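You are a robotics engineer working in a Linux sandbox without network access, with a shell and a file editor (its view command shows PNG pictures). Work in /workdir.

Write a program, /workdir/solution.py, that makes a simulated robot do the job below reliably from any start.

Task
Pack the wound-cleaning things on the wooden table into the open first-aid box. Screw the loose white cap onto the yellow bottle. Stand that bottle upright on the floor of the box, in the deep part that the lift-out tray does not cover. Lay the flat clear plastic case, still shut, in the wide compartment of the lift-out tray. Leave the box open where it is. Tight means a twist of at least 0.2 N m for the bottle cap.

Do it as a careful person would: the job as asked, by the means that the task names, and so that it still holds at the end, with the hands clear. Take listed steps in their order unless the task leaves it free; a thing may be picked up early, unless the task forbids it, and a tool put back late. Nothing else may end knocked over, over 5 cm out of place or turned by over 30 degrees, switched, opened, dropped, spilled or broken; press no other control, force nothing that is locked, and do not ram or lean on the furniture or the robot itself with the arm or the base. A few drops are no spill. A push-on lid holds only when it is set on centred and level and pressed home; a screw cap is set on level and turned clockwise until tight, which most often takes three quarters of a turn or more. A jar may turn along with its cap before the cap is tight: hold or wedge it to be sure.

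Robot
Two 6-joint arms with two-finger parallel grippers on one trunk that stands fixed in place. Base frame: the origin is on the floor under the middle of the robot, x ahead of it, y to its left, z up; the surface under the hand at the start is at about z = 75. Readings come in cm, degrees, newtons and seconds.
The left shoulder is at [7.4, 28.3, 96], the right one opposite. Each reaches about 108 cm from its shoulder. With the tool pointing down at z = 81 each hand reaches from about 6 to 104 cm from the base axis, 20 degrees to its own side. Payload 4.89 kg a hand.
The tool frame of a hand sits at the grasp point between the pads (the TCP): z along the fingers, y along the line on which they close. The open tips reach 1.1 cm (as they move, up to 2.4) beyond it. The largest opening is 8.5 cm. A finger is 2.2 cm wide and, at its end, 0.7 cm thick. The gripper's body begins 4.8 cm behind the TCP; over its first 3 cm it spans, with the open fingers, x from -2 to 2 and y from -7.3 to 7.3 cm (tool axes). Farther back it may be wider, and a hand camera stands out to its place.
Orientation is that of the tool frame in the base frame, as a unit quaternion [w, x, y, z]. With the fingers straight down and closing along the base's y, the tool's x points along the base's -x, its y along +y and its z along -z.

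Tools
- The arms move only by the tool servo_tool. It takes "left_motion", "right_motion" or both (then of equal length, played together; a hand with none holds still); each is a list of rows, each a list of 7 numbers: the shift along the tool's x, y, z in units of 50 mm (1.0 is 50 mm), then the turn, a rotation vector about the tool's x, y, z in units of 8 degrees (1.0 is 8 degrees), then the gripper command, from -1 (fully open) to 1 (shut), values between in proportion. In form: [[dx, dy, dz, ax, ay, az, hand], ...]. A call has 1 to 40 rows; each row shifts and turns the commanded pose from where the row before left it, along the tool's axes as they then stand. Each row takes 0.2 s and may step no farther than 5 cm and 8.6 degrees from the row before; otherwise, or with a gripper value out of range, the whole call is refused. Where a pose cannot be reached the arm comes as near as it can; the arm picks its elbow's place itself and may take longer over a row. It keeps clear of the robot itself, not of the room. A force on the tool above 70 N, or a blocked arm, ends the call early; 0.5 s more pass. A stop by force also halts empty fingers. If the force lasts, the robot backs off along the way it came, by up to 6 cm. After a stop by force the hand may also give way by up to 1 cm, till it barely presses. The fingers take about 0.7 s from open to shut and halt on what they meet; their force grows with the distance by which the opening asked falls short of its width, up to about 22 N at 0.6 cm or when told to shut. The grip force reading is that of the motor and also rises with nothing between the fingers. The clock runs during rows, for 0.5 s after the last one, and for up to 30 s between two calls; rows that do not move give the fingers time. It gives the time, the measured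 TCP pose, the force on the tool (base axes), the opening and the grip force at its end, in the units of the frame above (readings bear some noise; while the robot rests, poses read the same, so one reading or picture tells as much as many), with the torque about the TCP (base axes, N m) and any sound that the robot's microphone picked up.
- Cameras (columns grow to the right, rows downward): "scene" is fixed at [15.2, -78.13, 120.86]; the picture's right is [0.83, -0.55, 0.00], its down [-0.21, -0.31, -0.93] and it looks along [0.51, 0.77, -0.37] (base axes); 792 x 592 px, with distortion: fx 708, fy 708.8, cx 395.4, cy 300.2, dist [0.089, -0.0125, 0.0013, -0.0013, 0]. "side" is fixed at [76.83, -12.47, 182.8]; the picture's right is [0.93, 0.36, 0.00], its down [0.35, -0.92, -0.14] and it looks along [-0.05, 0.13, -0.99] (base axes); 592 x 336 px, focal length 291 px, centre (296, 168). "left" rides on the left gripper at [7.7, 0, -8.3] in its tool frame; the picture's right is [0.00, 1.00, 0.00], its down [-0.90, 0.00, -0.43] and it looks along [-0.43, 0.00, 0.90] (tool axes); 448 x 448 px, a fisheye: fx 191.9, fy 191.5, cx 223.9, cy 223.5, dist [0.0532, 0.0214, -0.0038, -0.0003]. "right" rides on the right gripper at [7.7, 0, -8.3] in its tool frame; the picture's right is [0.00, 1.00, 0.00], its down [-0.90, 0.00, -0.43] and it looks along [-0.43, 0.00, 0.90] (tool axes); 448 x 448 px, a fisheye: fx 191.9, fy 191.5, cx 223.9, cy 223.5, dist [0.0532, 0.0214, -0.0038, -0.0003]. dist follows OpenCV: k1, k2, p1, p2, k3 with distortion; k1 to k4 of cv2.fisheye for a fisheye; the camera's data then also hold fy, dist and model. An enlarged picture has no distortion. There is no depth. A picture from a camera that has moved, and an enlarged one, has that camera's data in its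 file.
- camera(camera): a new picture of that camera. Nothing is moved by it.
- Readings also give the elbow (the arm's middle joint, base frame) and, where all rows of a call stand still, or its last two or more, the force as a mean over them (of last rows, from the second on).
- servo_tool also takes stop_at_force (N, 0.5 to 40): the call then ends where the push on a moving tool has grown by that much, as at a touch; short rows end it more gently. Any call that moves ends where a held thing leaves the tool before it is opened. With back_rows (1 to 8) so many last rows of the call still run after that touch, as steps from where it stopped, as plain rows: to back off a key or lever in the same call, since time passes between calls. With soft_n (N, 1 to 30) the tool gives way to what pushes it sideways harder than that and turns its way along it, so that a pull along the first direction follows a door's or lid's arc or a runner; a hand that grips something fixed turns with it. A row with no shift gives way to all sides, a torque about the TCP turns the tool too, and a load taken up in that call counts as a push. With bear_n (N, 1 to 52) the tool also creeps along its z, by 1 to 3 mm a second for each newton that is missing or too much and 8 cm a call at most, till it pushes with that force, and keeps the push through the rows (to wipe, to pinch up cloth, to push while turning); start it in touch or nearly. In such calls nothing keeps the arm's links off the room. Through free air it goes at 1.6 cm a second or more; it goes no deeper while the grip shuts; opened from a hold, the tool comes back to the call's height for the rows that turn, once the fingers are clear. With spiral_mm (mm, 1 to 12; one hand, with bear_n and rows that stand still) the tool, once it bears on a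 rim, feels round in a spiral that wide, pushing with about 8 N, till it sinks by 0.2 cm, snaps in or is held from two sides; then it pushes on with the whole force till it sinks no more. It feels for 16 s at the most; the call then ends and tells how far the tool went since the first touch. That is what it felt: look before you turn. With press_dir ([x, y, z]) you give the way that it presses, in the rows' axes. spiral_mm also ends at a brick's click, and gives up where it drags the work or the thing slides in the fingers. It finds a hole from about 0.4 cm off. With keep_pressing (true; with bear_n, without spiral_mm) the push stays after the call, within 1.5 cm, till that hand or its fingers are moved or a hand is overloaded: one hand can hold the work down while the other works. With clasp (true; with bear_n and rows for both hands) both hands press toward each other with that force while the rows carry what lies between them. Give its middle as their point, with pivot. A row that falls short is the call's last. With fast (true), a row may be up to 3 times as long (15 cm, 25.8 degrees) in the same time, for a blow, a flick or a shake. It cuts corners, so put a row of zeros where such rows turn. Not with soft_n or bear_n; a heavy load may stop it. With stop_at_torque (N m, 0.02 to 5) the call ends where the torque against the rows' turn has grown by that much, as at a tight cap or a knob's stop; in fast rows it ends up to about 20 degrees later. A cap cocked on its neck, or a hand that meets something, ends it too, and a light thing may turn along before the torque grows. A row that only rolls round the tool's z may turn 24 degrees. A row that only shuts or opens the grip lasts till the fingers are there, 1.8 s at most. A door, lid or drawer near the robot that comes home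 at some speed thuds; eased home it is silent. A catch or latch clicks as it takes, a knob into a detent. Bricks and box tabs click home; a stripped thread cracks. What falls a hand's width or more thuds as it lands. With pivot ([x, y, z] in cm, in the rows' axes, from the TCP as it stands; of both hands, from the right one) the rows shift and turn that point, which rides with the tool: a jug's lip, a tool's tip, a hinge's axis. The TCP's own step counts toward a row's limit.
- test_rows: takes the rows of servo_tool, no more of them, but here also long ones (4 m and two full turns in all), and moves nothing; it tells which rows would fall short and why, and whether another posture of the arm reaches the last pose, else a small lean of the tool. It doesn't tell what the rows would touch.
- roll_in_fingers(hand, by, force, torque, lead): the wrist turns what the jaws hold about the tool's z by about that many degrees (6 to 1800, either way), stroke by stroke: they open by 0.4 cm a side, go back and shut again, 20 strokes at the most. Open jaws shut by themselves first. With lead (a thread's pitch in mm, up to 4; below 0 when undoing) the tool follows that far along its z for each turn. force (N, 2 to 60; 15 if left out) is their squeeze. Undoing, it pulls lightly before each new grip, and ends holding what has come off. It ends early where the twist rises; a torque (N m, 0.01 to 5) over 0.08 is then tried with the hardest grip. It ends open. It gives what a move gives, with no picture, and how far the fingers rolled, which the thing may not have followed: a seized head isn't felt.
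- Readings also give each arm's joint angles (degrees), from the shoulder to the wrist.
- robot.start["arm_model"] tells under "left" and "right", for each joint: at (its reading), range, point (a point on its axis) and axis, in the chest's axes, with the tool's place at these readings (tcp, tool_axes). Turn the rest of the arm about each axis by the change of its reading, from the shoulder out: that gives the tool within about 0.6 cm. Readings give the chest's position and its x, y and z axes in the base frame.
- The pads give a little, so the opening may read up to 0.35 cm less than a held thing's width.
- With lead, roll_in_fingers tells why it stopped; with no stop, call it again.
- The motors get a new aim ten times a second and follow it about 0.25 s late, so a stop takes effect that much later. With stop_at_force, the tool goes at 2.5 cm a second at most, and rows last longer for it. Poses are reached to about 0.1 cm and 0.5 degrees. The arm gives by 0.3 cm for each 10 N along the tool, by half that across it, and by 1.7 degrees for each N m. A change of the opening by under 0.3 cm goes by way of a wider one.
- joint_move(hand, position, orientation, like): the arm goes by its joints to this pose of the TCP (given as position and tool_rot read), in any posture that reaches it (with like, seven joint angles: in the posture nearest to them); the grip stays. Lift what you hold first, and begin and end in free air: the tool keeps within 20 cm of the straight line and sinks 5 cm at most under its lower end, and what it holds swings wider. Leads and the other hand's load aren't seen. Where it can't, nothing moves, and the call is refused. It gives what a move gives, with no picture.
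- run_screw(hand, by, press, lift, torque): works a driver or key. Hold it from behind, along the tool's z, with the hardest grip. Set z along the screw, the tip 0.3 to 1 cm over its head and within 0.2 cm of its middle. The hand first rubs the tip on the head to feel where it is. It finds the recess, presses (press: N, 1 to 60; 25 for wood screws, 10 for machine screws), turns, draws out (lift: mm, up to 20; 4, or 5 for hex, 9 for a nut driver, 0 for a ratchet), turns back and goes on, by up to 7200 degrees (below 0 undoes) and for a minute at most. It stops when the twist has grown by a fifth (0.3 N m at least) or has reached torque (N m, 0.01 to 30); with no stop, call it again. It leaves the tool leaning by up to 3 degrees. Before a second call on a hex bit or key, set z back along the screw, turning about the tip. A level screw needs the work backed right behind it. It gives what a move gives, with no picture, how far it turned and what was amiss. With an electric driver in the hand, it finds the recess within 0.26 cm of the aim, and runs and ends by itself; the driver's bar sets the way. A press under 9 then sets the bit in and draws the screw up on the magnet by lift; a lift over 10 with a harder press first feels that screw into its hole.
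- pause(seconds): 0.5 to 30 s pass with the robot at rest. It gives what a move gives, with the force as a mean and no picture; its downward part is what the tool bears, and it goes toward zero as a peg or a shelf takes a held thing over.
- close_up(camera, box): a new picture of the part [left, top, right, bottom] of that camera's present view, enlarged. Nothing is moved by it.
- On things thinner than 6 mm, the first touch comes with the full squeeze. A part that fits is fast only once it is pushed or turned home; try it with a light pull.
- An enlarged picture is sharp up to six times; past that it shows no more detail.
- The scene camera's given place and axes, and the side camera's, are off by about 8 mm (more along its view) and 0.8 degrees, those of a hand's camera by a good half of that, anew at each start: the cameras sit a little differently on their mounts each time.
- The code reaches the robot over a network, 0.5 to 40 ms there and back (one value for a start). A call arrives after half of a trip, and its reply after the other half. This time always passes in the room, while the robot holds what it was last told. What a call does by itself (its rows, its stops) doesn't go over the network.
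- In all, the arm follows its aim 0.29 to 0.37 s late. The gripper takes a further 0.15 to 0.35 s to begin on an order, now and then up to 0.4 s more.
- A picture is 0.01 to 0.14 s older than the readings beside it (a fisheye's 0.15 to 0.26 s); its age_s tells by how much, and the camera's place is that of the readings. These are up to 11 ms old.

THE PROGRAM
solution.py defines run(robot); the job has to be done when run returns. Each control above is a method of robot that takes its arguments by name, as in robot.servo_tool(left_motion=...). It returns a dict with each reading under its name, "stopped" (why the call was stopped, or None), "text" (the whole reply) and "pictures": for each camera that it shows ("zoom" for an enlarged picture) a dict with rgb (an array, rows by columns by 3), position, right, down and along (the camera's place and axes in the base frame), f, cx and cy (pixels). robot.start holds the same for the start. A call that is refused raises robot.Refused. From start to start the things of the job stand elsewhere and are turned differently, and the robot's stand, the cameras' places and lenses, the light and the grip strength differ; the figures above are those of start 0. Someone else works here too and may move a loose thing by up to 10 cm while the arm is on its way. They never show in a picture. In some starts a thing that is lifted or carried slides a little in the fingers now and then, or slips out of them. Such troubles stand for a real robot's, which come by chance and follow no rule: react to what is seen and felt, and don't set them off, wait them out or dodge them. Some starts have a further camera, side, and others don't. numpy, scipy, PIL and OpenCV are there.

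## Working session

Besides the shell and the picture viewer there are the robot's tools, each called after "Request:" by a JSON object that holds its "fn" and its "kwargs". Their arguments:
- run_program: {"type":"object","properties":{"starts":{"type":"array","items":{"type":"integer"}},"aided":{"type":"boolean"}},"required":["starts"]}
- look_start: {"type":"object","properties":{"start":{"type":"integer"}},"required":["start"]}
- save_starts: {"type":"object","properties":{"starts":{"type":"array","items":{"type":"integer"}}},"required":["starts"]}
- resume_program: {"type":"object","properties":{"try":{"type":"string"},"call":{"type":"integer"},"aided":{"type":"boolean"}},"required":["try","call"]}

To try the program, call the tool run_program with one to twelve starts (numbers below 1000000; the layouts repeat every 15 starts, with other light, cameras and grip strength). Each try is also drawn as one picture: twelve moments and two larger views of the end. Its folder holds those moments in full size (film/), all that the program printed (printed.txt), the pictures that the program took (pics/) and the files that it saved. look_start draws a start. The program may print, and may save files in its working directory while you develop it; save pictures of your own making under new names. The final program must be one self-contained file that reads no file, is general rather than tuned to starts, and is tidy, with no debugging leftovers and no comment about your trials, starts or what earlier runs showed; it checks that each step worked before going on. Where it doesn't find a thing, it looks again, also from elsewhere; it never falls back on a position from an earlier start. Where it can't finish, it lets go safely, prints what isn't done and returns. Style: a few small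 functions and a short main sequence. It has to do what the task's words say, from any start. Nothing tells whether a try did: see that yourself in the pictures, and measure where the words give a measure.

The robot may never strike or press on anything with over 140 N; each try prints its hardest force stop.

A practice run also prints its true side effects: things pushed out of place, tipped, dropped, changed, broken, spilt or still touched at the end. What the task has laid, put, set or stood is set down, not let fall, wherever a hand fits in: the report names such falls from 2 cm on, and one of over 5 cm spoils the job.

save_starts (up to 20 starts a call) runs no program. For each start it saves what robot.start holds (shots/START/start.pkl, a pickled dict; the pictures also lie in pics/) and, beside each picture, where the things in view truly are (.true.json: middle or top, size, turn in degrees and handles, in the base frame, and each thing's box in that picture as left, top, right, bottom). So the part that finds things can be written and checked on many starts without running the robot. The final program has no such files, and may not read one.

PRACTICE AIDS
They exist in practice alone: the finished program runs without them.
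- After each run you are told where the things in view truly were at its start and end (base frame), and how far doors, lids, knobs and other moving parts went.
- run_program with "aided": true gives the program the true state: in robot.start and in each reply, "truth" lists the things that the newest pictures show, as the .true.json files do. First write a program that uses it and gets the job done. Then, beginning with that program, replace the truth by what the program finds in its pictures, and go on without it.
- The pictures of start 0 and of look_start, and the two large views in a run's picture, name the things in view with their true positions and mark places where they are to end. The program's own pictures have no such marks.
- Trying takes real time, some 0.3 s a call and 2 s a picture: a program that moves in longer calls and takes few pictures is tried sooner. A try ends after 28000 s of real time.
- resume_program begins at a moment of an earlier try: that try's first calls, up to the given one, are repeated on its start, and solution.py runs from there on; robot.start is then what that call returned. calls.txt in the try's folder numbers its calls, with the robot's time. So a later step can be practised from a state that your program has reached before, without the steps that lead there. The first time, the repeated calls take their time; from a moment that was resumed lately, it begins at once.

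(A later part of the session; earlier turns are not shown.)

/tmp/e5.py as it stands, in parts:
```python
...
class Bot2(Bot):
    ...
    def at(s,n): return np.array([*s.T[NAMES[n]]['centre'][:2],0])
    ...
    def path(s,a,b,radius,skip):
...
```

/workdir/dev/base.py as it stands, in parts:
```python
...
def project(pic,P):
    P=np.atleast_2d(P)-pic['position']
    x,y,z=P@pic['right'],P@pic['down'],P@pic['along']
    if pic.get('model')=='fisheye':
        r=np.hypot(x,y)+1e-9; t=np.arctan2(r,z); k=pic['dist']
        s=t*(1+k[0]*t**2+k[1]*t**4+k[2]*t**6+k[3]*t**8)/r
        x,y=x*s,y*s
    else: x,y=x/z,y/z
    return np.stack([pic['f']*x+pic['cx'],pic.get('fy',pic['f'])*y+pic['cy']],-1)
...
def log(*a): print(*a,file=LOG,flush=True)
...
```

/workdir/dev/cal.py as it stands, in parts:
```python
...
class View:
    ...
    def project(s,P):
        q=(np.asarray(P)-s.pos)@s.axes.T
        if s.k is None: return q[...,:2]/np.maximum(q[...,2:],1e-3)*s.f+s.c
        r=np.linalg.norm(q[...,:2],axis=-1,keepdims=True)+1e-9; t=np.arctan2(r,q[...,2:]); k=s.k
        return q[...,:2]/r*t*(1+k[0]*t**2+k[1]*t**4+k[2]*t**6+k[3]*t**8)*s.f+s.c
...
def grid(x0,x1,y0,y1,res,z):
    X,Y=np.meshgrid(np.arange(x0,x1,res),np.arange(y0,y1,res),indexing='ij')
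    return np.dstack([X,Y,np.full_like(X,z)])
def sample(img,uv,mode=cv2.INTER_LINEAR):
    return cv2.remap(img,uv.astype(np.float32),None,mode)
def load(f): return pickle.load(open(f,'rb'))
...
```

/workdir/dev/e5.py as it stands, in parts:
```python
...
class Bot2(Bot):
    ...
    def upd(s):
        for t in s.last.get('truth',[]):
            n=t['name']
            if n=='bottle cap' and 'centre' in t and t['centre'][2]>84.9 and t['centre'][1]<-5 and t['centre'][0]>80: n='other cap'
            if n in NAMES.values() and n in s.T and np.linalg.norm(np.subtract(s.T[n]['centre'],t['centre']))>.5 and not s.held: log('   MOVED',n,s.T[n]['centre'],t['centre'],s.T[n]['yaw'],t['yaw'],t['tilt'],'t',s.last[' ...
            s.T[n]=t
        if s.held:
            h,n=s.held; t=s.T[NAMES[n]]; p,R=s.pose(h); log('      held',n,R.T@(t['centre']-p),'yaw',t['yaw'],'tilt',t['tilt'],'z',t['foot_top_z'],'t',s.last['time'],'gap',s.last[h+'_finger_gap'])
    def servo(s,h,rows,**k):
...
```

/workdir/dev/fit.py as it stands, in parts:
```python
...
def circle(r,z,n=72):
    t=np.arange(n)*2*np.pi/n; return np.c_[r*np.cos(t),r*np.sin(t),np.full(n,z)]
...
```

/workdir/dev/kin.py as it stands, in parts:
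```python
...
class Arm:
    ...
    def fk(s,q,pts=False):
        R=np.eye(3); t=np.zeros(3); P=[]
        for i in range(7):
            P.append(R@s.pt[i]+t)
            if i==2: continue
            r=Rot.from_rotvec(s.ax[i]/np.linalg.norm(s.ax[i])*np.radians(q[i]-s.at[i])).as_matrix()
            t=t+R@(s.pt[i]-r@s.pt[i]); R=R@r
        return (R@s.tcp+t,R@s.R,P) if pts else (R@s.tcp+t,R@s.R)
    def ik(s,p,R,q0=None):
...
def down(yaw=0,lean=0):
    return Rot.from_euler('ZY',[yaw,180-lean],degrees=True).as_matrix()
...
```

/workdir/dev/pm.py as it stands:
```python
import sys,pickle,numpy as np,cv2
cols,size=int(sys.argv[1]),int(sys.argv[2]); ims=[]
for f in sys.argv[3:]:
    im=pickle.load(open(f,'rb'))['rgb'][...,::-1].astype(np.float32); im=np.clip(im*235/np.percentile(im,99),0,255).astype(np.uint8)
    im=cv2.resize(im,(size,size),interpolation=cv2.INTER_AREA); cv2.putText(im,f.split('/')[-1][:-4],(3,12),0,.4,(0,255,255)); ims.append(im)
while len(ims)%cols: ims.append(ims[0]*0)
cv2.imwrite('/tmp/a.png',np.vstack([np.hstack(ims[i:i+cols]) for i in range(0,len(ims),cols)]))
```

```bash
cd /workdir; for s in 9 12 14; do echo == $s; grep "held case\|left gap 0" runs/012_start$s/log.txt | tail -13 | head -9| cut -c1-110; done; for s in 011_start1 011_start2 011_start3 012_start4 012_start5 012_start7 012_start8 012_start10 012_start11 012_start13; do grep "held case" runs/$s/log.txt | tail -1 | cut -c1-100; done;  cd runs/012_start9; python3 ../../dev/pm.py 4 400 *caseL_grasp* *case_shut* *lover.pkl *lin.pkl ../012_start14/*bover* ../012_start14/*bdone* ../012_start14/*box_z* 
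```

```text
== 9
      held case [ 0.23 -0.15  1.51] yaw 180.0 tilt 1 z [78.0, 80.5] t 255.6 gap 6.54
      held case [ 0.15 -0.12  1.52] yaw -180.0 tilt 6 z [75.2, 78.8] t 256.9 gap 6.54
      held case [ 0.07 -0.14  1.45] yaw -180.0 tilt 7 z [75.1, 78.8] t 258.0 gap 6.54
left gap 0 -> 6.58 31.4 F [-0.5, 0.3, 0.5] T [0.01, 0.02, 0.04]
      held case [-0.   -0.08  1.19] yaw 179.0 tilt 12 z [75.0, 79.8] t 284.0 gap 6.58
      held case [-0.08 -0.13  1.22] yaw 179.0 tilt 12 z [78.1, 82.9] t 285.5 gap 6.58
      held case [-0.03 -0.12  1.18] yaw -180.0 tilt 12 z [78.2, 82.9] t 287.4 gap 6.58
      held case [-0.01 -0.08  1.16] yaw -179.0 tilt 12 z [78.1, 82.8] t 288.9 gap 6.58
      held case [-0.06 -0.15  1.21] yaw -179.0 tilt 12 z [86.5, 91.3] t 290.6 gap 6.58
== 12
      held case [-0.05 -0.12  0.92] yaw 180.0 tilt 0 z [76.2, 78.5] t 253.5 gap 6.54
      held case [-0.04 -0.09  0.83] yaw 180.0 tilt 0 z [75.0, 77.3] t 255.5 gap 6.54
left gap 0 -> 6.59 28.0 F [-1.0, 0.4, -0.2] T [-0.02, 0.0, -0.02]
      held case [ 0.16 -0.1   2.14] yaw 180.0 tilt 0 z [75.0, 77.3] t 280.7 gap 6.59
      held case [ 0.2  -0.12  2.28] yaw 180.0 tilt 1 z [78.1, 80.6] t 282.2 gap 6.59
      held case [ 0.22 -0.15  2.28] yaw -180.0 tilt 0 z [78.0, 80.5] t 284.1 gap 6.59
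      held case [ 0.11 -0.15  2.25] yaw -179.0 tilt 0 z [78.1, 80.5] t 285.9 gap 6.59
      held case [ 0.2  -0.13  2.23] yaw -179.0 tilt 0 z [78.1, 80.5] t 286.8 gap 6.59
      held case [ 0.15 -0.1   2.22] yaw -179.0 tilt 0 z [86.7, 89.1] t 288.4 gap 6.59
== 14
      held case [-0.04  0.1   0.84] yaw 0.0 tilt 1 z [76.1, 78.5] t 242.2 gap 6.56
      held case [-0.11  0.1   0.8 ] yaw 0.0 tilt 0 z [75.0, 77.4] t 244.2 gap 6.56
left gap 0 -> 6.6 37.5 F [0.5, -0.3, -0.1] T [0.0, -0.01, 0.01]
      held case [0.22 0.06 2.53] yaw 0.0 tilt 0 z [75.0, 77.3] t 269.2 gap 6.6
      held case [0.19 0.1  2.71] yaw 0.0 tilt 2 z [77.8, 80.7] t 270.6 gap 6.6
      held case [0.22 0.12 2.69] yaw 1.0 tilt 2 z [77.7, 80.6] t 272.7 gap 6.6
      held case [0.16 0.16 2.67] yaw 1.0 tilt 2 z [77.7, 80.5] t 274.5 gap 6.6
      held case [0.45 0.19 3.07] yaw 1.0 tilt 2 z [77.4, 79.9] t 275.5 gap 6.6
      held case [0.42 0.14 3.02] yaw 1.0 tilt 2 z [85.9, 88.4] t 277.1 gap 6.6
      held case [-0.05  0.15  2.51] yaw 1.0 tilt 0 z [83.1, 85.5] t 285.6 gap 6.59
      held case [0.17 0.12 2.39] yaw 1.0 tilt 1 z [83.3, 85.7] t 335.1 gap 6.59
      held case [ 0.12 -0.1   2.61] yaw -179.0 tilt 2 z [82.9, 85.7] t 308.7 gap 6.58
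      held case [ 0.13 -0.12  2.31] yaw -179.0 tilt 0 z [83.2, 85.6] t 284.2 gap 6.59
      held case [0.16 0.17 2.32] yaw 1.0 tilt 0 z [83.4, 85.8] t 302.1 gap 6.62
      held case [0.2  0.11 2.34] yaw 1.0 tilt 0 z [83.3, 85.7] t 280.6 gap 6.6
      held case [ 0.11 -0.2   2.41] yaw -179.0 tilt 0 z [83.3, 85.7] t 288.4 gap 6.62
      held case [ 0.21 -0.1   2.31] yaw -179.0 tilt 0 z [83.5, 85.8] t 281.1 gap 6.61
      held case [-0.09 -0.15  2.34] yaw -179.0 tilt 0 z [83.5, 85.8] t 285.9 gap 6.61
      held case [ 0.12 -0.08  2.31] yaw -179.0 tilt 1 z [83.3, 85.8] t 328.7 gap 6.61
```

View /tmp/a.png

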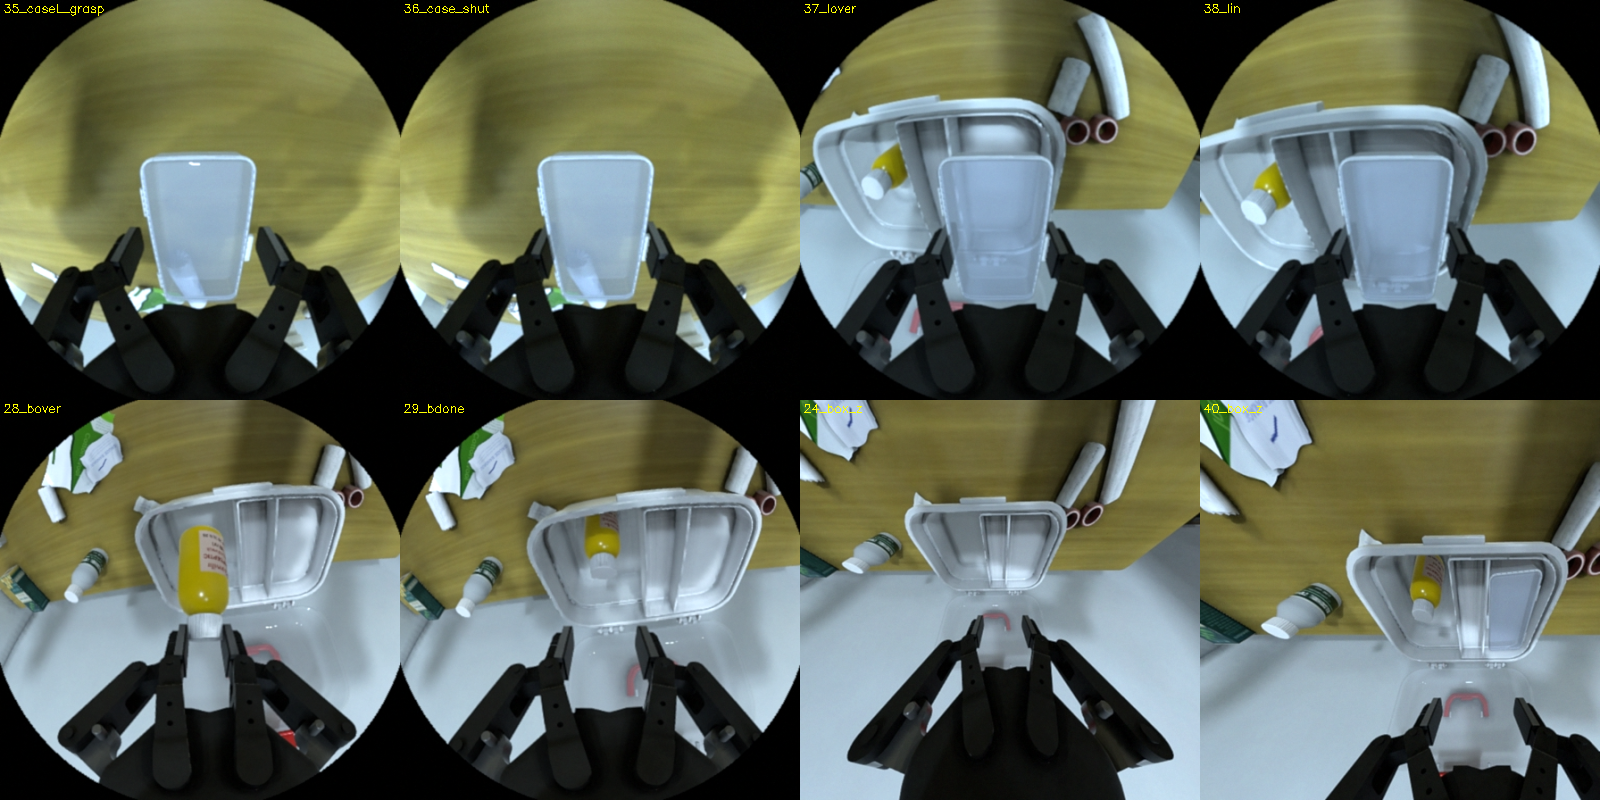

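```bash
cd /workdir; python3 - <<'E'
import pickle,glob,numpy as np
for d in sorted(glob.glob('runs/01[12]_start*')):
    first={};seen={}
    for f in sorted(glob.glob(d+'/*.pkl')):
        T=pickle.load(open(f,'rb'))['T']
        for n,t in T.items():
            if 'centre' not in t or n in('antiseptic bottle','bottle cap','clear plastic case','clear case lid','alcohol swab sachet','paper scrap','plaster tape roll'): continue
            if n in seen and np.linalg.norm(np.subtract(seen[n],t['centre']))>.35: print(f[5:],n,seen[n],t['centre'])
            seen[n]=t['centre']
E
grep "path clear" runs/012_start9/log.txt; cd runs/012_start9; python3 ../../dev/pm.py 3 448 *hold_hover* *hold_shut* *caseL_hover*
```

```text
012_start12/39_ldone.pkl lift-out tray [95.4, 14.2, 83.1] [95.1, 14.1, 91.5]
012_start12/40_box.pkl lift-out tray [95.1, 14.1, 91.5] [97.0, 9.0, 95.6]
012_start4/15_hold_near.pkl long wrapped bandage [56.7, -1.7, 76.2] [55.8, -0.3, 76.3]
012_start4/16_hold_grasp.pkl long wrapped bandage [55.8, -0.3, 76.3] [55.6, 1.3, 76.2]
012_start4/24_box.pkl long wrapped bandage [55.6, 1.3, 76.2] [56.8, 0.7, 76.2]
012_start7/15_hold_near.pkl long wrapped bandage [56.7, -1.7, 76.2] [55.9, -0.8, 76.3]
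012_start7/16_hold_grasp.pkl long wrapped bandage [55.9, -0.8, 76.3] [54.9, 0.7, 76.2]
012_start7/24_box.pkl long wrapped bandage [54.9, 0.7, 76.2] [58.5, -0.2, 76.3]
012_start7/24_box.pkl torn foil wrapper [66.2, -6.9, 75.3] [66.6, -7.0, 75.3]
012_start9/15_hold_near.pkl long wrapped bandage [56.6, 3.4, 76.2] [56.1, 4.7, 76.2]
012_start9/16_hold_grasp.pkl long wrapped bandage [56.1, 4.7, 76.2] [55.5, 6.1, 76.2]
path clearance 3.905124837953327
path clearance 5.0
path clearance 4.743416490252569
path clearance 5.0990195135927845
```

View /tmp/a.png

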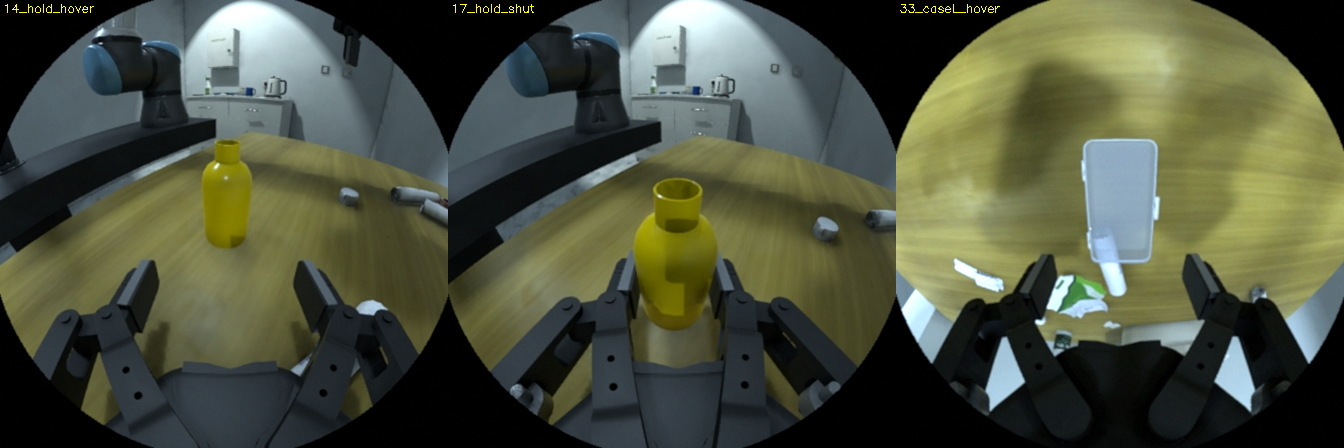

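```bash
cd /workdir; python3 - <<'E'
import sys; sys.path.insert(0,'dev')
from kin import *
np.set_printoptions(precision=0,suppress=True,linewidth=200)
st=pickle.load(open('/workdir/shots/0/start.pkl','rb')); A=Arm(st,'right'); L=Arm(st,'left')
for W in ((42,12),(42,0),(45,25)):
  for az in (45,60,75,90,105,120,135):
    q=A.at.copy(); p0=np.array([50,-25,100.]); P=np.array([*W,79.6]); R1=down(az-180,-77); P0=P-9*R1[:,2]+(0,0,8); js=[]
    for t in np.linspace(0,1,10): q,e=A.ik(A.tcp*(1-t)+t*p0,down((az-180)*t,0),q)
    for t in np.linspace(0,1,15): q,e=A.ik(p0*(1-t)+t*P0,down(az-180,-77*t),q); js.append(q)
    q,e=A.ik(P,R1,q); pts=np.array(A.fk(q,True)[2])
    print(W,az,q,round(e,1),'maxstep',abs(np.diff(js,axis=0)).max().round(),pts[3:].round(0).tolist())
E
```

```text
(42, 12) 45 [ 43.  64.   0. 117. 258.  88. 175.] 1.6 maxstep 15.0 [[33.0, -15.0, 115.0], [33.0, -16.0, 75.0], [24.0, -7.0, 75.0], [32.0, 2.0, 83.0]]
(42, 12) 60 [ 35.  64.   0. 118. 258.  66. 174.] 0.0 maxstep 16.0 [[37.0, -19.0, 115.0], [36.0, -20.0, 75.0], [28.0, -10.0, 75.0], [35.0, 0.0, 83.0]]
(42, 12) 75 [ 28.  64.   0. 117. 252.  45. 167.] 0.0 maxstep 17.0 [[39.0, -23.0, 115.0], [39.0, -23.0, 76.0], [33.0, -12.0, 76.0], [38.0, -1.0, 83.0]]
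(42, 12) 90 [ 24.  63.   0. 114. 237.  27. 153.] 0.0 maxstep 21.0 [[40.0, -26.0, 115.0], [43.0, -25.0, 76.0], [37.0, -14.0, 76.0], [42.0, -2.0, 83.0]]
(42, 12) 105 [ 22.  57.   0. 114. 198.  15. 118.] 0.0 maxstep 6.0 [[39.0, -28.0, 119.0], [45.0, -26.0, 80.0], [40.0, -14.0, 80.0], [46.0, -1.0, 83.0]]
(42, 12) 120 [ 22.  46.   0. 107. 122.  15.  58.] 0.0 maxstep 7.0 [[34.0, -30.0, 125.0], [51.0, -23.0, 90.0], [46.0, -12.0, 90.0], [49.0, 0.0, 83.0]]
(42, 12) 135 [23. 50.  0. 90. 82. 25. 30.] 0.0 maxstep 8.0 [[36.0, -28.0, 123.0], [59.0, -18.0, 94.0], [54.0, -7.0, 94.0], [52.0, 2.0, 83.0]]
(42, 0) 45 [ 28.  66.   0. 132. 273.  73. 175.] 0.6 maxstep 20.0 [[40.0, -23.0, 113.0], [29.0, -29.0, 76.0], [23.0, -18.0, 76.0], [32.0, -10.0, 83.0]]
(42, 0) 60 [ 17.  67.   0. 132. 271.  49. 168.] 0.0 maxstep 22.0 [[43.0, -30.0, 113.0], [31.0, -33.0, 75.0], [27.0, -21.0, 75.0], [35.0, -12.0, 83.0]]
(42, 0) 75 [ 11.  65.   0. 130. 257.  29. 155.] 0.0 maxstep 24.0 [[44.0, -34.0, 114.0], [34.0, -36.0, 76.0], [31.0, -24.0, 76.0], [38.0, -13.0, 83.0]]
(42, 0) 90 [  8.  58.   0. 132. 220.  15. 121.] 0.0 maxstep 6.0 [[42.0, -36.0, 119.0], [35.0, -37.0, 80.0], [33.0, -25.0, 80.0], [42.0, -14.0, 83.0]]
(42, 0) 105 [  8.  41.   0. 128. 140.  15.  60.] 0.0 maxstep 8.0 [[33.0, -38.0, 128.0], [41.0, -37.0, 90.0], [39.0, -24.0, 90.0], [46.0, -13.0, 83.0]]
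(42, 0) 120 [ 10.  40.   0. 113.  97.  24.  31.] 0.0 maxstep 7.0 [[33.0, -37.0, 128.0], [50.0, -34.0, 93.0], [48.0, -21.0, 93.0], [49.0, -12.0, 83.0]]
(42, 0) 135 [12. 45.  0. 99. 77. 35. 19.] 0.0 maxstep 6.0 [[35.0, -35.0, 126.0], [58.0, -30.0, 94.0], [55.0, -18.0, 94.0], [52.0, -10.0, 83.0]]
(45, 25) 45 [ 52.  67.   0.  95. 240.  96. 175.] 2.3 maxstep 12.0 [[30.0, -11.0, 112.0], [37.0, -2.0, 75.0], [27.0, 6.0, 75.0], [35.0, 15.0, 83.0]]
(45, 25) 60 [ 45.  66.   0.  97. 240.  75. 175.] 0.5 maxstep 13.0 [[33.0, -14.0, 113.0], [41.0, -6.0, 75.0], [32.0, 3.0, 75.0], [38.0, 13.0, 83.0]]
(45, 25) 75 [ 39.  67.   0.  96. 237.  55. 171.] 0.0 maxstep 13.0 [[36.0, -17.0, 113.0], [45.0, -9.0, 75.0], [37.0, 0.0, 75.0], [41.0, 12.0, 83.0]]
(45, 25) 90 [ 35.  67.   0.  92. 227.  37. 162.] 0.0 maxstep 14.0 [[38.0, -19.0, 112.0], [49.0, -11.0, 76.0], [42.0, -1.0, 76.0], [45.0, 11.0, 83.0]]
(45, 25) 105 [ 32.  67.   0.  88. 207.  21. 144.] 0.0 maxstep 18.0 [[39.0, -21.0, 113.0], [53.0, -12.0, 77.0], [46.0, -1.0, 77.0], [49.0, 12.0, 83.0]]
(45, 25) 120 [ 31.  60.   0.  88. 154.  13.  96.] 0.0 maxstep 6.0 [[37.0, -22.0, 117.0], [55.0, -11.0, 84.0], [48.0, -1.0, 84.0], [52.0, 13.0, 83.0]]
(45, 25) 135 [32. 60.  0. 70. 86. 18. 44.] 0.0 maxstep 10.0 [[37.0, -22.0, 117.0], [62.0, -6.0, 92.0], [56.0, 5.0, 92.0], [55.0, 15.0, 83.0]]
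```

```bash
cd /workdir; cat > dev/t1.py <<'E'
import sys,glob; sys.path.insert(0,'dev')
from cal import *
ims=[]
for d in sorted(glob.glob('runs/01[12]_start*'))[:12]:
    G=grid(28,104,-62,52,0.3,75.8); out=[]
    for h,fs in (('l',(2,5)),('r',(7,10))):
        for i in fs[1:]:
            p=load(glob.glob(f'{d}/{i:02d}_*')[0]); v=View(p); im=p['rgb'].astype(np.float32)+3; y=im[...,:2].mean(2); beta=im[...,2]/y
            uv=v.project(G); ok=(np.linalg.norm(uv-224,axis=-1)<215)&((uv[...,1]<245))
            B=sample(beta,uv); k=np.median(B[ok]); print(d[-8:],h,'k %.2f'%k,'white %.2f'%np.percentile(B[ok],97),'lum',np.median(sample(y,uv)[ok]).round(), 'r/g %.2f'%np.median(sample(im[...,0]/im[...,1],uv)[ok]),end=' | ')
            out.append(np.where(ok,(B-k)/(1-k),np.nan))
    print()
    ims+=[cv2.applyColorMap(np.clip(np.nan_to_num(o,nan=-1)*110+90,0,255).astype(np.uint8),cv2.COLORMAP_TURBO)[::-1,::-1] for o in out]
cv2.imwrite('/tmp/a.png',np.vstack([np.hstack(ims[i:i+4]) for i in range(0,24,4)]))
E
python3 dev/t1.py
```

```text
1_start1 l k 0.55 white 1.13 lum 82.0 r/g 1.10 | 1_start1 r k 0.57 white 1.09 lum 84.0 r/g 1.11 | 
1_start2 l k 0.59 white 1.23 lum 71.0 r/g 1.01 | 1_start2 r k 0.62 white 1.23 lum 64.0 r/g 0.99 | 
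1_start3 l k 0.58 white 1.23 lum 67.0 r/g 1.05 | 1_start3 r k 0.58 white 1.17 lum 74.0 r/g 1.04 | 
_start10 l k 0.53 white 1.11 lum 80.0 r/g 1.09 | _start10 r k 0.60 white 1.15 lum 95.0 r/g 1.05 | 
_start11 l k 0.55 white 1.13 lum 87.0 r/g 1.09 | _start11 r k 0.62 white 1.22 lum 77.0 r/g 0.98 | 
_start12 l k 0.58 white 1.17 lum 97.0 r/g 1.08 | _start12 r k 0.60 white 1.22 lum 61.0 r/g 1.03 | 
_start13 l k 0.55 white 1.16 lum 75.0 r/g 1.04 | _start13 r k 0.53 white 1.10 lum 68.0 r/g 1.08 | 
_start14 l k 0.56 white 1.15 lum 80.0 r/g 1.04 | _start14 r k 0.61 white 1.22 lum 79.0 r/g 1.01 | 
2_start4 l k 0.58 white 1.16 lum 76.0 r/g 1.07 | 2_start4 r k 0.68 white 1.12 lum 72.0 r/g 1.03 | 
2_start5 l k 0.60 white 1.23 lum 80.0 r/g 1.05 | 2_start5 r k 0.62 white 1.17 lum 80.0 r/g 1.05 | 
2_start7 l k 0.62 white 1.25 lum 72.0 r/g 1.01 | 2_start7 r k 0.67 white 1.17 lum 79.0 r/g 0.98 | 
2_start8 l k 0.56 white 1.15 lum 76.0 r/g 1.04 | 2_start8 r k 0.59 white 1.14 lum 71.0 r/g 1.02 | 
```

View /tmp/a.png

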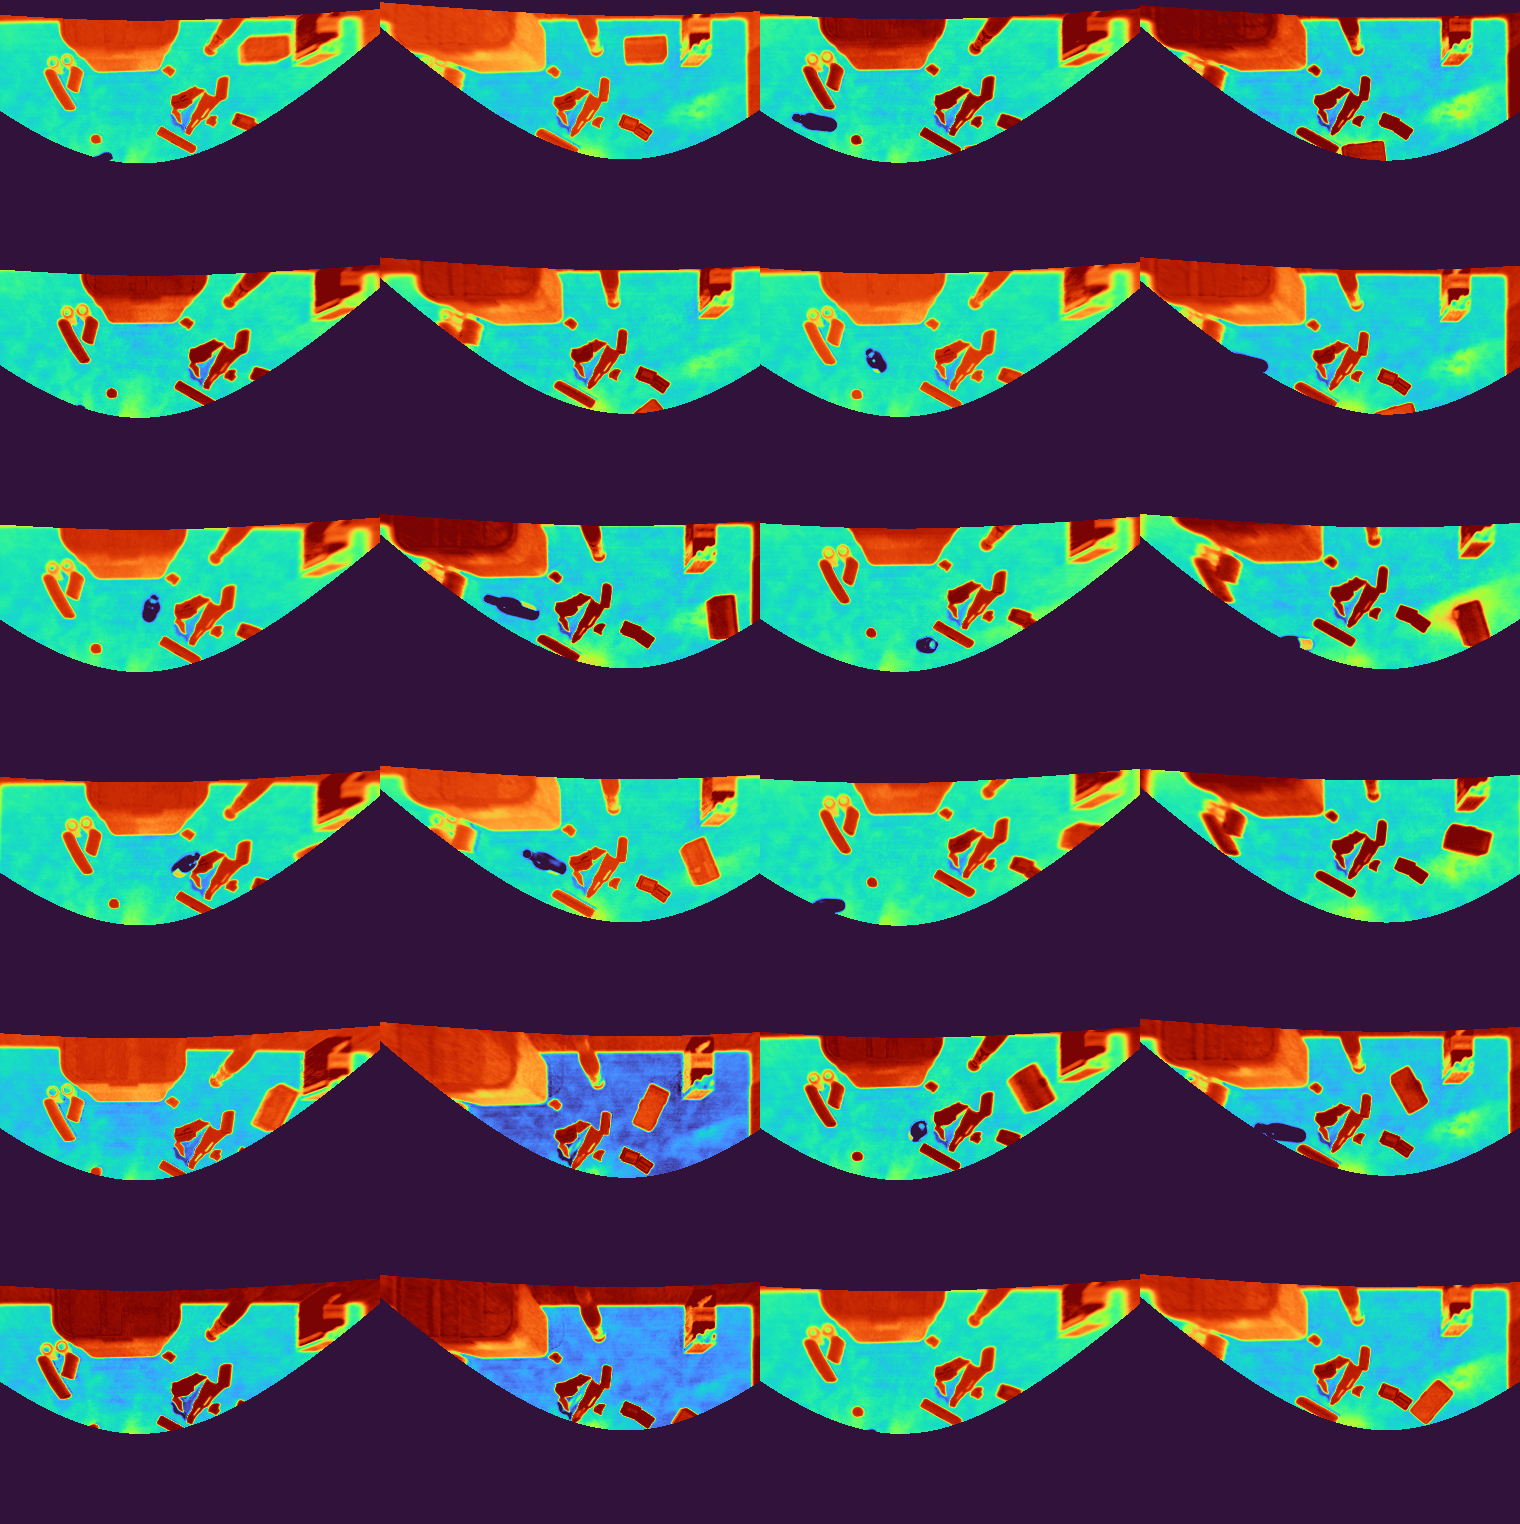

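```bash
cd /workdir; mkdir -p src; cat > src/a_head.py <<'E'
"""Cap the yellow bottle, stand it in the first-aid box and lay the clear case in the tray.

Lengths are in cm and angles in degrees, in the base frame unless said otherwise.
"""
import itertools
from dataclasses import dataclass

import cv2
import numpy as np
from scipy import ndimage, sparse
from scipy.optimize import least_squares
from scipy.sparse.csgraph import dijkstra
from scipy.spatial import ConvexHull
from scipy.spatial.transform import Rotation

TABLE = 75.0
UP = np.array([0.0, 0.0, 1.0])
CELL = 0.5
MAP = np.stack(np.meshgrid(np.arange(25, 110, CELL), np.arange(-68, 62, CELL), [TABLE],
                           indexing="ij"), -1)[:, :, 0]


def turn(axes, angles):
    return Rotation.from_euler(axes, angles, degrees=True).as_matrix()


def wrap(angle, period=360):
    return (angle + period / 2) % period - period / 2


E
cat > src/b_sight.py <<'E'
# ---------------------------------------------------------------- shapes of the things

def ring(radius, z):
    angles = np.linspace(0, 2 * np.pi, 36, endpoint=False)
    return np.c_[radius * np.cos(angles), radius * np.sin(angles), np.full(36, z)]


def oblong(length, width, corner, z):
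    points = ring(corner, z) @ turn("z", 5)
    return points + np.sign(points) * (length / 2 - corner, width / 2 - corner, 0)


@dataclass(frozen=True)
class Thing:
    name: str
    parts: tuple      # convex parts: (points, +1 if paler than the wood or -1 if yellower)
    round: bool


BODY = np.vstack([ring(r, z) for r, z in
                  ((1.7, 0), (2.11, 0.5), (2.11, 6.0), (1.8, 7.0), (1.1, 7.8))])
BOTTLE = Thing("bottle", ((BODY, -1),), True)
CAP = Thing("cap", ((np.vstack([ring(1.38, 0), ring(1.38, 1.75)]), 1),), True)
CASE = Thing("case", ((np.vstack([oblong(11.7, 5.8, 0.8, 0), oblong(12.05, 6.13, 0.8, 2.3),
                                  oblong(12.05, 6.13, 0.8, 2.75)]), 1),), False)
BOX = Thing("box", ((np.vstack([oblong(14, 21.5, 3, 0), oblong(17.5, 25.3, 4.2, 9.5),
                                oblong(17.5, 25.3, 4.2, 10.05)]), 1),), False)


def placed(points, pose):
    """Points of a thing at pose = (x, y, z of its foot, yaw, pitch, roll)."""
    return points @ turn("ZYX", pose[3:]).T + pose[:3]


# ---------------------------------------------------------------- seeing

class Lens:
    """A hand camera where a picture was taken; fix is its mount's shift and turn."""

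    def __init__(self, picture, fix):
        axes = np.array([picture["right"], picture["down"], picture["along"]])
        self.position = np.array(picture["position"]) + fix[:3] @ axes
        self.axes = Rotation.from_rotvec(fix[3:], degrees=True).as_matrix() @ axes
        self.focal = np.array([picture["f"], picture["fy"]])
        self.centre = np.array([picture["cx"], picture["cy"]])
        self.dist = np.array(picture["dist"])

    def project(self, points):
        local = (points - self.position) @ self.axes.T
        off = np.linalg.norm(local[..., :2], axis=-1, keepdims=True) + 1e-9
        angle = np.arctan2(off, local[..., 2:])
        bent = angle * np.polyval([*self.dist[::-1], 1], angle ** 2)
        return local[..., :2] / off * bent * self.focal + self.centre

    def on_plane(self, pixels, z):
        flat = cv2.fisheye.undistortPoints(((pixels - self.centre) / self.focal)[None],
                                           np.eye(3), self.dist)[0]
        rays = np.c_[flat, np.ones(len(flat))] @ self.axes
        return self.position + rays * (z - self.position[2]) / rays[:, 2:]


def sample(image, pixels):
    return cv2.remap(image, pixels.astype(np.float32), None, cv2.INTER_LINEAR,
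                     borderValue=np.nan)


def blueness(picture, gap):
    """Blue against red and green; NaN on the gripper and outside the image circle."""
    rgb = picture["rgb"].astype(np.float32) + 3
    ratio = rgb[..., 2] / rgb[..., :2].mean(-1)
    v, u = np.indices(ratio.shape) - np.reshape([picture["cy"], picture["cx"]], (2, 1, 1))
    fingers = (v > 13) & (abs(u) > 9 * gap - 12)
    ratio[fingers | (v > 100) | (np.hypot(u, v) > 214)] = np.nan
    return ratio


class View(Lens):
    """A picture as paleness: 0 on the wood, about 1 on white or grey, below 0 on yellow."""

    def __init__(self, picture, gap, fix, wood):
        super().__init__(picture, fix)
        self.pale = blueness(picture, gap) / wood - 1


def table_matches(first, second):
    """Pixels at which two pictures show the same spots of the table."""
    step = 0.15
    x, y = first["position"][:2]
    grid = np.stack(np.meshgrid(np.arange(x - 35, x + 35, step), np.arange(y - 40, y + 40, step),
                                [TABLE + 0.3], indexing="ij"), -1)[:, :, 0]
    lenses, grains, mask = [Lens(p, np.zeros(6)) for p in (first, second)], [], True
    for picture, lens in zip((first, second), lenses):
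        pixels = lens.project(grid)
        grey = np.log(np.nan_to_num(sample(picture["rgb"].mean(-1), pixels)) + 8)
        grain = cv2.GaussianBlur(grey, (0, 0), 0.8) - cv2.GaussianBlur(grey, (0, 0), 5)
        grains.append(np.clip(128 + 300 * grain, 0, 255).astype(np.uint8))
        mask = mask & np.isfinite(sample(blueness(picture, 0), pixels))
    mask = cv2.erode(mask.astype(np.uint8), np.ones((21, 21)))
    here = cv2.goodFeaturesToTrack(grains[0], 300, 0.002, 5, mask=mask, blockSize=7)
    there = cv2.calcOpticalFlowPyrLK(*grains, here, None, winSize=(15, 15), maxLevel=2)[0]
    patches = [[cv2.getRectSubPix(grain, (15, 15), spot[0].tolist()) for spot in spots]
               for grain, spots in zip(grains, (here, there))]
    alike = [cv2.matchTemplate(a, b, cv2.TM_CCOEFF_NORMED)[0, 0] > 0.8 for a, b in zip(*patches)]
    return [lens.project(grid[0, 0] + np.pad(spots[alike, 0, ::-1] * step, ((0, 0), (0, 1))))
            for lens, spots in zip(lenses, (here, there))]


def mount_error(pictures):
    """The camera's shift and turn on its mount that make the pictures agree on the table."""
    pairs = [(a, b, *table_matches(a, b)) for a, b in itertools.combinations(pictures, 2)]

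    def misses(fix):
        return np.concatenate([Lens(b, fix).project(Lens(a, fix).on_plane(p, TABLE + 0.3)) - q
                               for a, b, p, q in pairs if len(p)]).ravel()

    fix = least_squares(misses, np.zeros(6), loss="soft_l1", f_scale=0.3).x
    return least_squares(misses, fix, loss="cauchy", f_scale=0.2).x


def outline(view, points, count=80):
    """Even samples of a convex part's outline: as mixtures of its points, with their normals."""
    pixels = view.project(points)
    corners = ConvexHull(pixels).vertices
    sides = pixels[np.roll(corners, -1)] - pixels[corners]
    lengths = np.linalg.norm(sides, axis=1)
    along = np.interp((np.arange(count) + 0.5) / count * lengths.sum(),
                      np.r_[0, lengths.cumsum()], np.arange(len(corners) + 1))
    side, share = along.astype(int), along % 1
    mixture = np.zeros((count, len(points)))
    mixture[range(count), corners[side]] = 1 - share
    mixture[range(count), np.roll(corners, -1)[side]] = share
    return mixture, (sides / lengths[:, None])[side, ::-1] * (1, -1)


def edges(view, points, sign, pose, reach):
    """Where the picture's edges lie near a part's outline, in pixels outward of it."""
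    mixture, normals = outline(view, placed(points, pose))
    spots = mixture @ points
    pixels = view.project(placed(spots, pose))
    scale = view.focal[0] / np.linalg.norm(placed(spots, pose) - view.position, axis=1).mean()
    steps = np.arange(-reach * scale - 4, reach * scale + 4, 0.25)
    profiles = sample(view.pale, pixels[:, None] + steps[:, None] * normals[:, None])
    slopes = -sign * 4 * ndimage.gaussian_filter1d(profiles, 4, axis=1, order=1, truncate=2.5)
    seen = np.isfinite(slopes[:, len(steps) // 2])
    slopes = np.nan_to_num(slopes[:, 10:-10]) * (1 - 0.5 * (steps[10:-10] / steps[0]) ** 2)
    offsets, found = steps[10:-10][slopes.argmax(1)], seen & (slopes.max(1) > 0.06)
    targets = pixels + offsets[:, None] * normals
    close = found & (abs(offsets) < 0.5 + 0.05 * scale)
    return (view, spots[found], targets[found], normals[found], scale), seen, close


def fit(views, thing, pose, free=None, reaches=(1.5, 0.6, 0.25, 0.15)):
    """Fit the thing's outline; gives the pose and the share of the outline that is borne out."""
    pose = np.array(pose, float)
    free = list(free or ((0, 1) if thing.round else (0, 1, 3)))

    def misses(values):
        pose[free] = values
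        return np.concatenate([((view.project(placed(spots, pose)) - targets) * normals).sum(1)
                               / scale for view, spots, targets, normals, scale in found])

    for reach in (*reaches, None):
        found, seen, close = zip(*[edges(view, *part, pose, reach or 0.25)
                                   for view in views for part in thing.parts])
        if sum(len(f[1]) for f in found) < 20:
            return pose, 0.0
        if reach:
            pose[free] = least_squares(misses, pose[free], loss="cauchy", f_scale=reach / 4,
                                       max_nfev=12).x
    return pose, np.sum(close) / max(np.sum(seen), 40)


def top_view(views, z):
    """Mean paleness over the map at a height; NaN where no picture shows it."""
    layers = np.ma.masked_invalid([sample(v.pale, v.project(MAP + z * UP)) for v in views])
    return layers.mean(0).filled(np.nan)


def guesses(views, thing, count):
    """The poses on the table at which the pictures look most like the thing."""
    points, sign = thing.parts[0]
    layers = [top_view(views, z) for z in np.linspace(0.2, 0.9, 4) * points[:, 2].max()]
    match = np.clip(sign * np.nan_to_num(layers), 0, 1).mean(0).astype(np.float32)
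    yaws, scores = [0] if thing.round else range(-90, 90, 10), []
    for yaw in yaws:
        corners = placed(points, np.r_[0, 0, 0, yaw, 0, 0])[:, 1::-1] / CELL + 40
        inside = cv2.fillConvexPoly(np.zeros((81, 81), np.uint8),
                                    cv2.convexHull(corners.round().astype(np.int32)), 1)
        away = ndimage.distance_transform_edt(inside == 0) * CELL
        around = (away > 0.4) & (away < 1.6)
        scores.append(cv2.filter2D(match, -1, inside / inside.sum() - around / around.sum()))
    best = np.max(scores, 0)
    peaks = np.argwhere((best == ndimage.maximum_filter(best, 7)) & (best > 0.15))
    peaks = sorted(map(tuple, peaks), key=lambda cell: -best[cell])[:count]
    return [np.r_[MAP[cell], yaws[np.argmax([s[cell] for s in scores])], 0, 0] for cell in peaks]


E
cat > dev/ld.py <<'E'
import sys,glob,pickle,os,time
exec(open('/workdir/src/a_head.py').read()+open('/workdir/src/b_sight.py').read())
np.set_printoptions(precision=2,suppress=True,linewidth=170)
def load(f): return pickle.load(open(f,'rb'))
RUNS=sorted(glob.glob('/workdir/runs/01[12]_start*'))
def overs(d,h): return [load(f) for f in sorted(glob.glob(f'{d}/*_{h}_over.pkl'))]
def woodof(pics): 
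    b=np.concatenate([blueness(p,8.5)[60:230,110:340].ravel() for p in pics]); return np.nanpercentile(b,35)
def cal(d,h):
    f=f'{d}/fix_{h}.npy'
    if not os.path.exists(f): P=overs(d,h); np.save(f,np.r_[mount_error(P),woodof(P)])
    x=np.load(f); return x[:6],x[6]
def view(f,gap=8.5):
    p=load(f); v=View(p,gap,*cal(os.path.dirname(f),p['hand'])); v.T=p['T']; v.rgb=p['rgb']; v.tcp=p['tcp']; v.f=f; return v
def true(v,n):
    t=v.T[n]; return np.array([*t['centre'][:2],t['foot_top_z'][0],t['yaw'],0,0])
def draw(v,thing,pose,half=110):
    im=v.rgb[...,::-1].astype(np.float32); im=np.clip(im*235/np.percentile(im,99),0,255).astype(np.uint8); im[np.isnan(v.pale)]//=2
    k=400/(2*half); c=v.project(placed(thing.parts[0][0],pose)).mean(0); M=np.array([[k,0,200-k*c[0]],[0,k,200-k*c[1]]]); im=cv2.warpAffine(im,M,(400,400),flags=cv2.INTER_CUBIC)
    for pts,s in thing.parts:
        m,n=outline(v,placed(pts,pose)); _,seen,close=edges(v,pts,s,pose,.25)
        for p,a,b in zip(v.project(placed(m@pts,pose)),seen,close): cv2.circle(im,tuple(((p-c)*k+200).round().astype(int).tolist()),1,(0,255,0) if b else (0,0,255) if a else (255,0,0),-1)
    cv2.putText(im,'/'.join(v.f.split('/')[-2:])[4:-4],(3,12),0,.4,(0,255,255)); return im
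def sheet(ims,cols=4):
    ims=list(ims)
    while len(ims)%cols: ims.append(ims[0]*0)
    cv2.imwrite('/tmp/a.png',np.vstack([np.hstack(ims[i:i+cols]) for i in range(0,len(ims),cols)]))
E
cat > dev/t2.py <<'E'
exec(open('/workdir/dev/ld.py').read())
for d in RUNS:
    t=time.time(); print(d[-8:],*cal(d,'left'),*cal(d,'right'),round(time.time()-t,1))
E
python3 dev/t2.py
```

```text
1_start1 [-0.49  0.58 -0.88 -0.16 -0.05 -0.39] 0.5280898809432983 [ 0.1   0.35 -0.15  0.1   0.41 -0.34] 0.5279187560081482 4.9
1_start2 [ 0.4  -0.11  0.11  0.11  0.03  0.17] 0.5764706134796143 [ 0.27 -0.11 -0.53  0.41  0.25 -0.12] 0.5901639461517334 5.4
1_start3 [ 0.05 -0.07  0.03 -0.38  0.42  0.36] 0.5692307949066162 [ 0.03  0.03 -0.33 -0.14 -0.11 -0.4 ] 0.5751634240150452 6.2
_start10 [ 0.35 -0.09  0.03  0.28 -0.11 -0.26] 0.515625 [-0.28  0.34 -0.22  0.12 -0.01  0.25] 0.5699481964111328 5.7
_start11 [ 0.37  0.06  0.31  0.02 -0.42  0.44] 0.5454545617103577 [ 0.5  -0.04 -0.17 -0.27 -0.31  0.05] 0.5985401272773743 5.9
_start12 [-0.21  0.51  0.07  0.24  0.14  0.46] 0.5670102834701538 [ 0.42  0.07  0.11 -0.15 -0.01 -0.08] 0.5882353186607361 5.9
_start13 [ 0.27  0.62  0.08  0.07 -0.18 -0.06] 0.5421686768531799 [ 0.46 -0.12  0.52 -0.51  0.24  0.08] 0.5174825191497803 5.7
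_start14 [-0.36 -0.27 -0.91 -0.26 -0.13 -0.12] 0.554973840713501 [-0.09  0.17 -1.27 -0.13 -0.07 -0.31] 0.6043165326118469 4.9
2_start4 [ 0.22  0.1   0.   -0.49 -0.56  0.59] 0.5248227119445801 [ 0.1   0.52  0.05 -0.1  -0.07 -0.34] 0.5277777910232544 5.4
2_start5 [ 0.12  0.11 -0.27  0.17 -0.07 -0.42] 0.5833333134651184 [ 0.07  0.21 -0.12  0.55 -0.42 -0.05] 0.5745856165885925 5.0
2_start7 [-0.45 -0.06  0.64 -0.09  0.59 -0.12] 0.5677419304847717 [ 0.35  0.13  0.23  0.21 -0.39 -0.02] 0.5609756112098694 5.4
2_start8 [ 0.64  0.38  0.23 -0.06  0.32 -0.12] 0.5442177057266235 [-0.26  0.08 -0.44  0.14 -0.34  0.1 ] 0.5605095624923706 5.6
2_start9 [ 0.13  0.25 -0.45 -0.06  0.04 -0.21] 0.5873016119003296 [-0.19  0.03  0.54 -0.31 -0.37  0.47] 0.5853658318519592 5.2
```

```bash
cd /workdir; cat > dev/t3.py <<'E'
exec(open('/workdir/dev/ld.py').read())
ims=[]
for tag,thing,name,gap in (('bottle',BOTTLE,'antiseptic bottle',8.5),('hold',BOTTLE,'antiseptic bottle',8.5),('capped',BOTTLE,'antiseptic bottle',5.5),('cap',CAP,'bottle cap',5.5),('caseR',CASE,'clear plastic case',8.5),('caseL',CASE,'clear plastic case',8.5),('box',BOX,'first-aid box',5.5)):
    for st in ('_hover','_near','_grasp') if tag!='box' else ('',):
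        E=[];S=[];t=time.time()
        for d in RUNS:
            fs=sorted(glob.glob(f'{d}/*_{tag}{st}.pkl'))
            if not fs: continue
            v=view(fs[0],gap)
            if name not in v.T: continue
            T=true(v,name); T[3]+=90*(tag=='box'); g=T+(.4,-.4,0,3,0,0)
            p,s=fit([v],thing,g); e=p-T; R=v.tcp[1]; ex=-R[:2,0]/np.linalg.norm(R[:2,0]); 
            if tag=='hold': ex=R[:2,2]/np.linalg.norm(R[:2,2])
            E.append([e[:2]@ex,e[:2]@R[:2,1],e[3]*(not thing.round)]); S.append(s)
            if d==RUNS[4] and st!='_near': ims.append(draw(v,thing,p,50 if tag=='cap' else 110))
        print(tag+st,'mean',np.mean(E,0),'sd',np.std(E,0),'max',np.max(np.abs(E),0),'support',np.sort(S)[[0,1,len(S)//2]],'t',round((time.time()-t)/len(S),2))
sheet(ims[:1]+ims[1:2]+ims[3:4]+ims[5:10]+ims[11:])
E
python3 dev/t3.py
```

```text
bottle_hover mean [ 0.07 -0.01  0.  ] sd [0.17 0.12 0.  ] max [0.46 0.19 0.  ] support [0.3  0.41 0.55] t 0.08
bottle_near mean [0.25 0.01 0.  ] sd [0.46 0.11 0.  ] max [1.12 0.22 0.  ] support [0.28 0.29 0.59] t 0.07
bottle_grasp mean [0.26 0.08 0.  ] sd [0.75 0.16 0.  ] max [2.13 0.61 0.  ] support [0.24 0.3  0.57] t 0.07
hold_hover mean [-0.23  0.04  0.  ] sd [0.07 0.06 0.  ] max [0.32 0.12 0.  ] support [0.62 0.62 0.86] t 0.06
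hold_near mean [-0.16  0.07  0.  ] sd [0.06 0.06 0.  ] max [0.22 0.15 0.  ] support [0.69 0.69 0.85] t 0.05
hold_grasp mean [-0.1   0.08  0.  ] sd [0.07 0.07 0.  ] max [0.21 0.17 0.  ] support [0.6  0.62 0.74] t 0.04
capped_hover mean [ 0.57 -0.01  0.  ] sd [0.93 0.06 0.  ] max [2.12 0.13 0.  ] support [0.2  0.24 0.47] t 0.04
capped_near mean [0.14 0.02 0.  ] sd [0.77 0.08 0.  ] max [2.79 0.15 0.  ] support [0.19 0.45 0.59] t 0.04
capped_grasp mean [-0.14  0.03  0.  ] sd [0.08 0.07 0.  ] max [0.29 0.15 0.  ] support [0.49 0.53 0.59] t 0.04
cap_hover mean [0.09 0.08 0.  ] sd [0.06 0.05 0.  ] max [0.17 0.19 0.  ] support [0.74 0.75 0.93] t 0.04
cap_near mean [0.06 0.09 0.  ] sd [0.05 0.05 0.  ] max [0.14 0.15 0.  ] support [0.66 0.86 0.97] t 0.04
cap_grasp mean [0.05 0.12 0.  ] sd [0.07 0.04 0.  ] max [0.14 0.21 0.  ] support [0.74 0.76 0.93] t 0.04
caseR_hover mean [-0.14  0.01  0.1 ] sd [0.06 0.1  0.37] max [0.25 0.18 0.66] support [0.47 0.5  0.71] t 0.05
caseR_near mean [-0.07 -0.    0.42] sd [0.14 0.16 0.83] max [0.35 0.44 3.  ] support [0.   0.61 0.82] t 0.04
caseR_grasp mean [-0.11  0.03  0.17] sd [0.07 0.1  0.37] max [0.23 0.22 0.68] support [0.68 0.74 0.79] t 0.04
caseL_hover mean [-0.13  0.05 -0.06] sd [0.06 0.11 0.78] max [0.23 0.35 2.37] support [0.38 0.64 0.78] t 0.05
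caseL_near mean [-0.1   0.06  0.08] sd [0.09 0.14 1.01] max [0.2  0.46 3.52] support [0.31 0.75 0.81] t 0.04
caseL_grasp mean [-0.09  0.07  0.15] sd [0.09 0.15 1.22] max [0.18 0.53 4.31] support [0.29 0.77 0.84] t 0.05
box mean [-0.55  0.01 -0.72] sd [0.18 0.04 0.74] max [0.76 0.1  1.8 ] support [0.29 0.29 0.33] t 0.05
```

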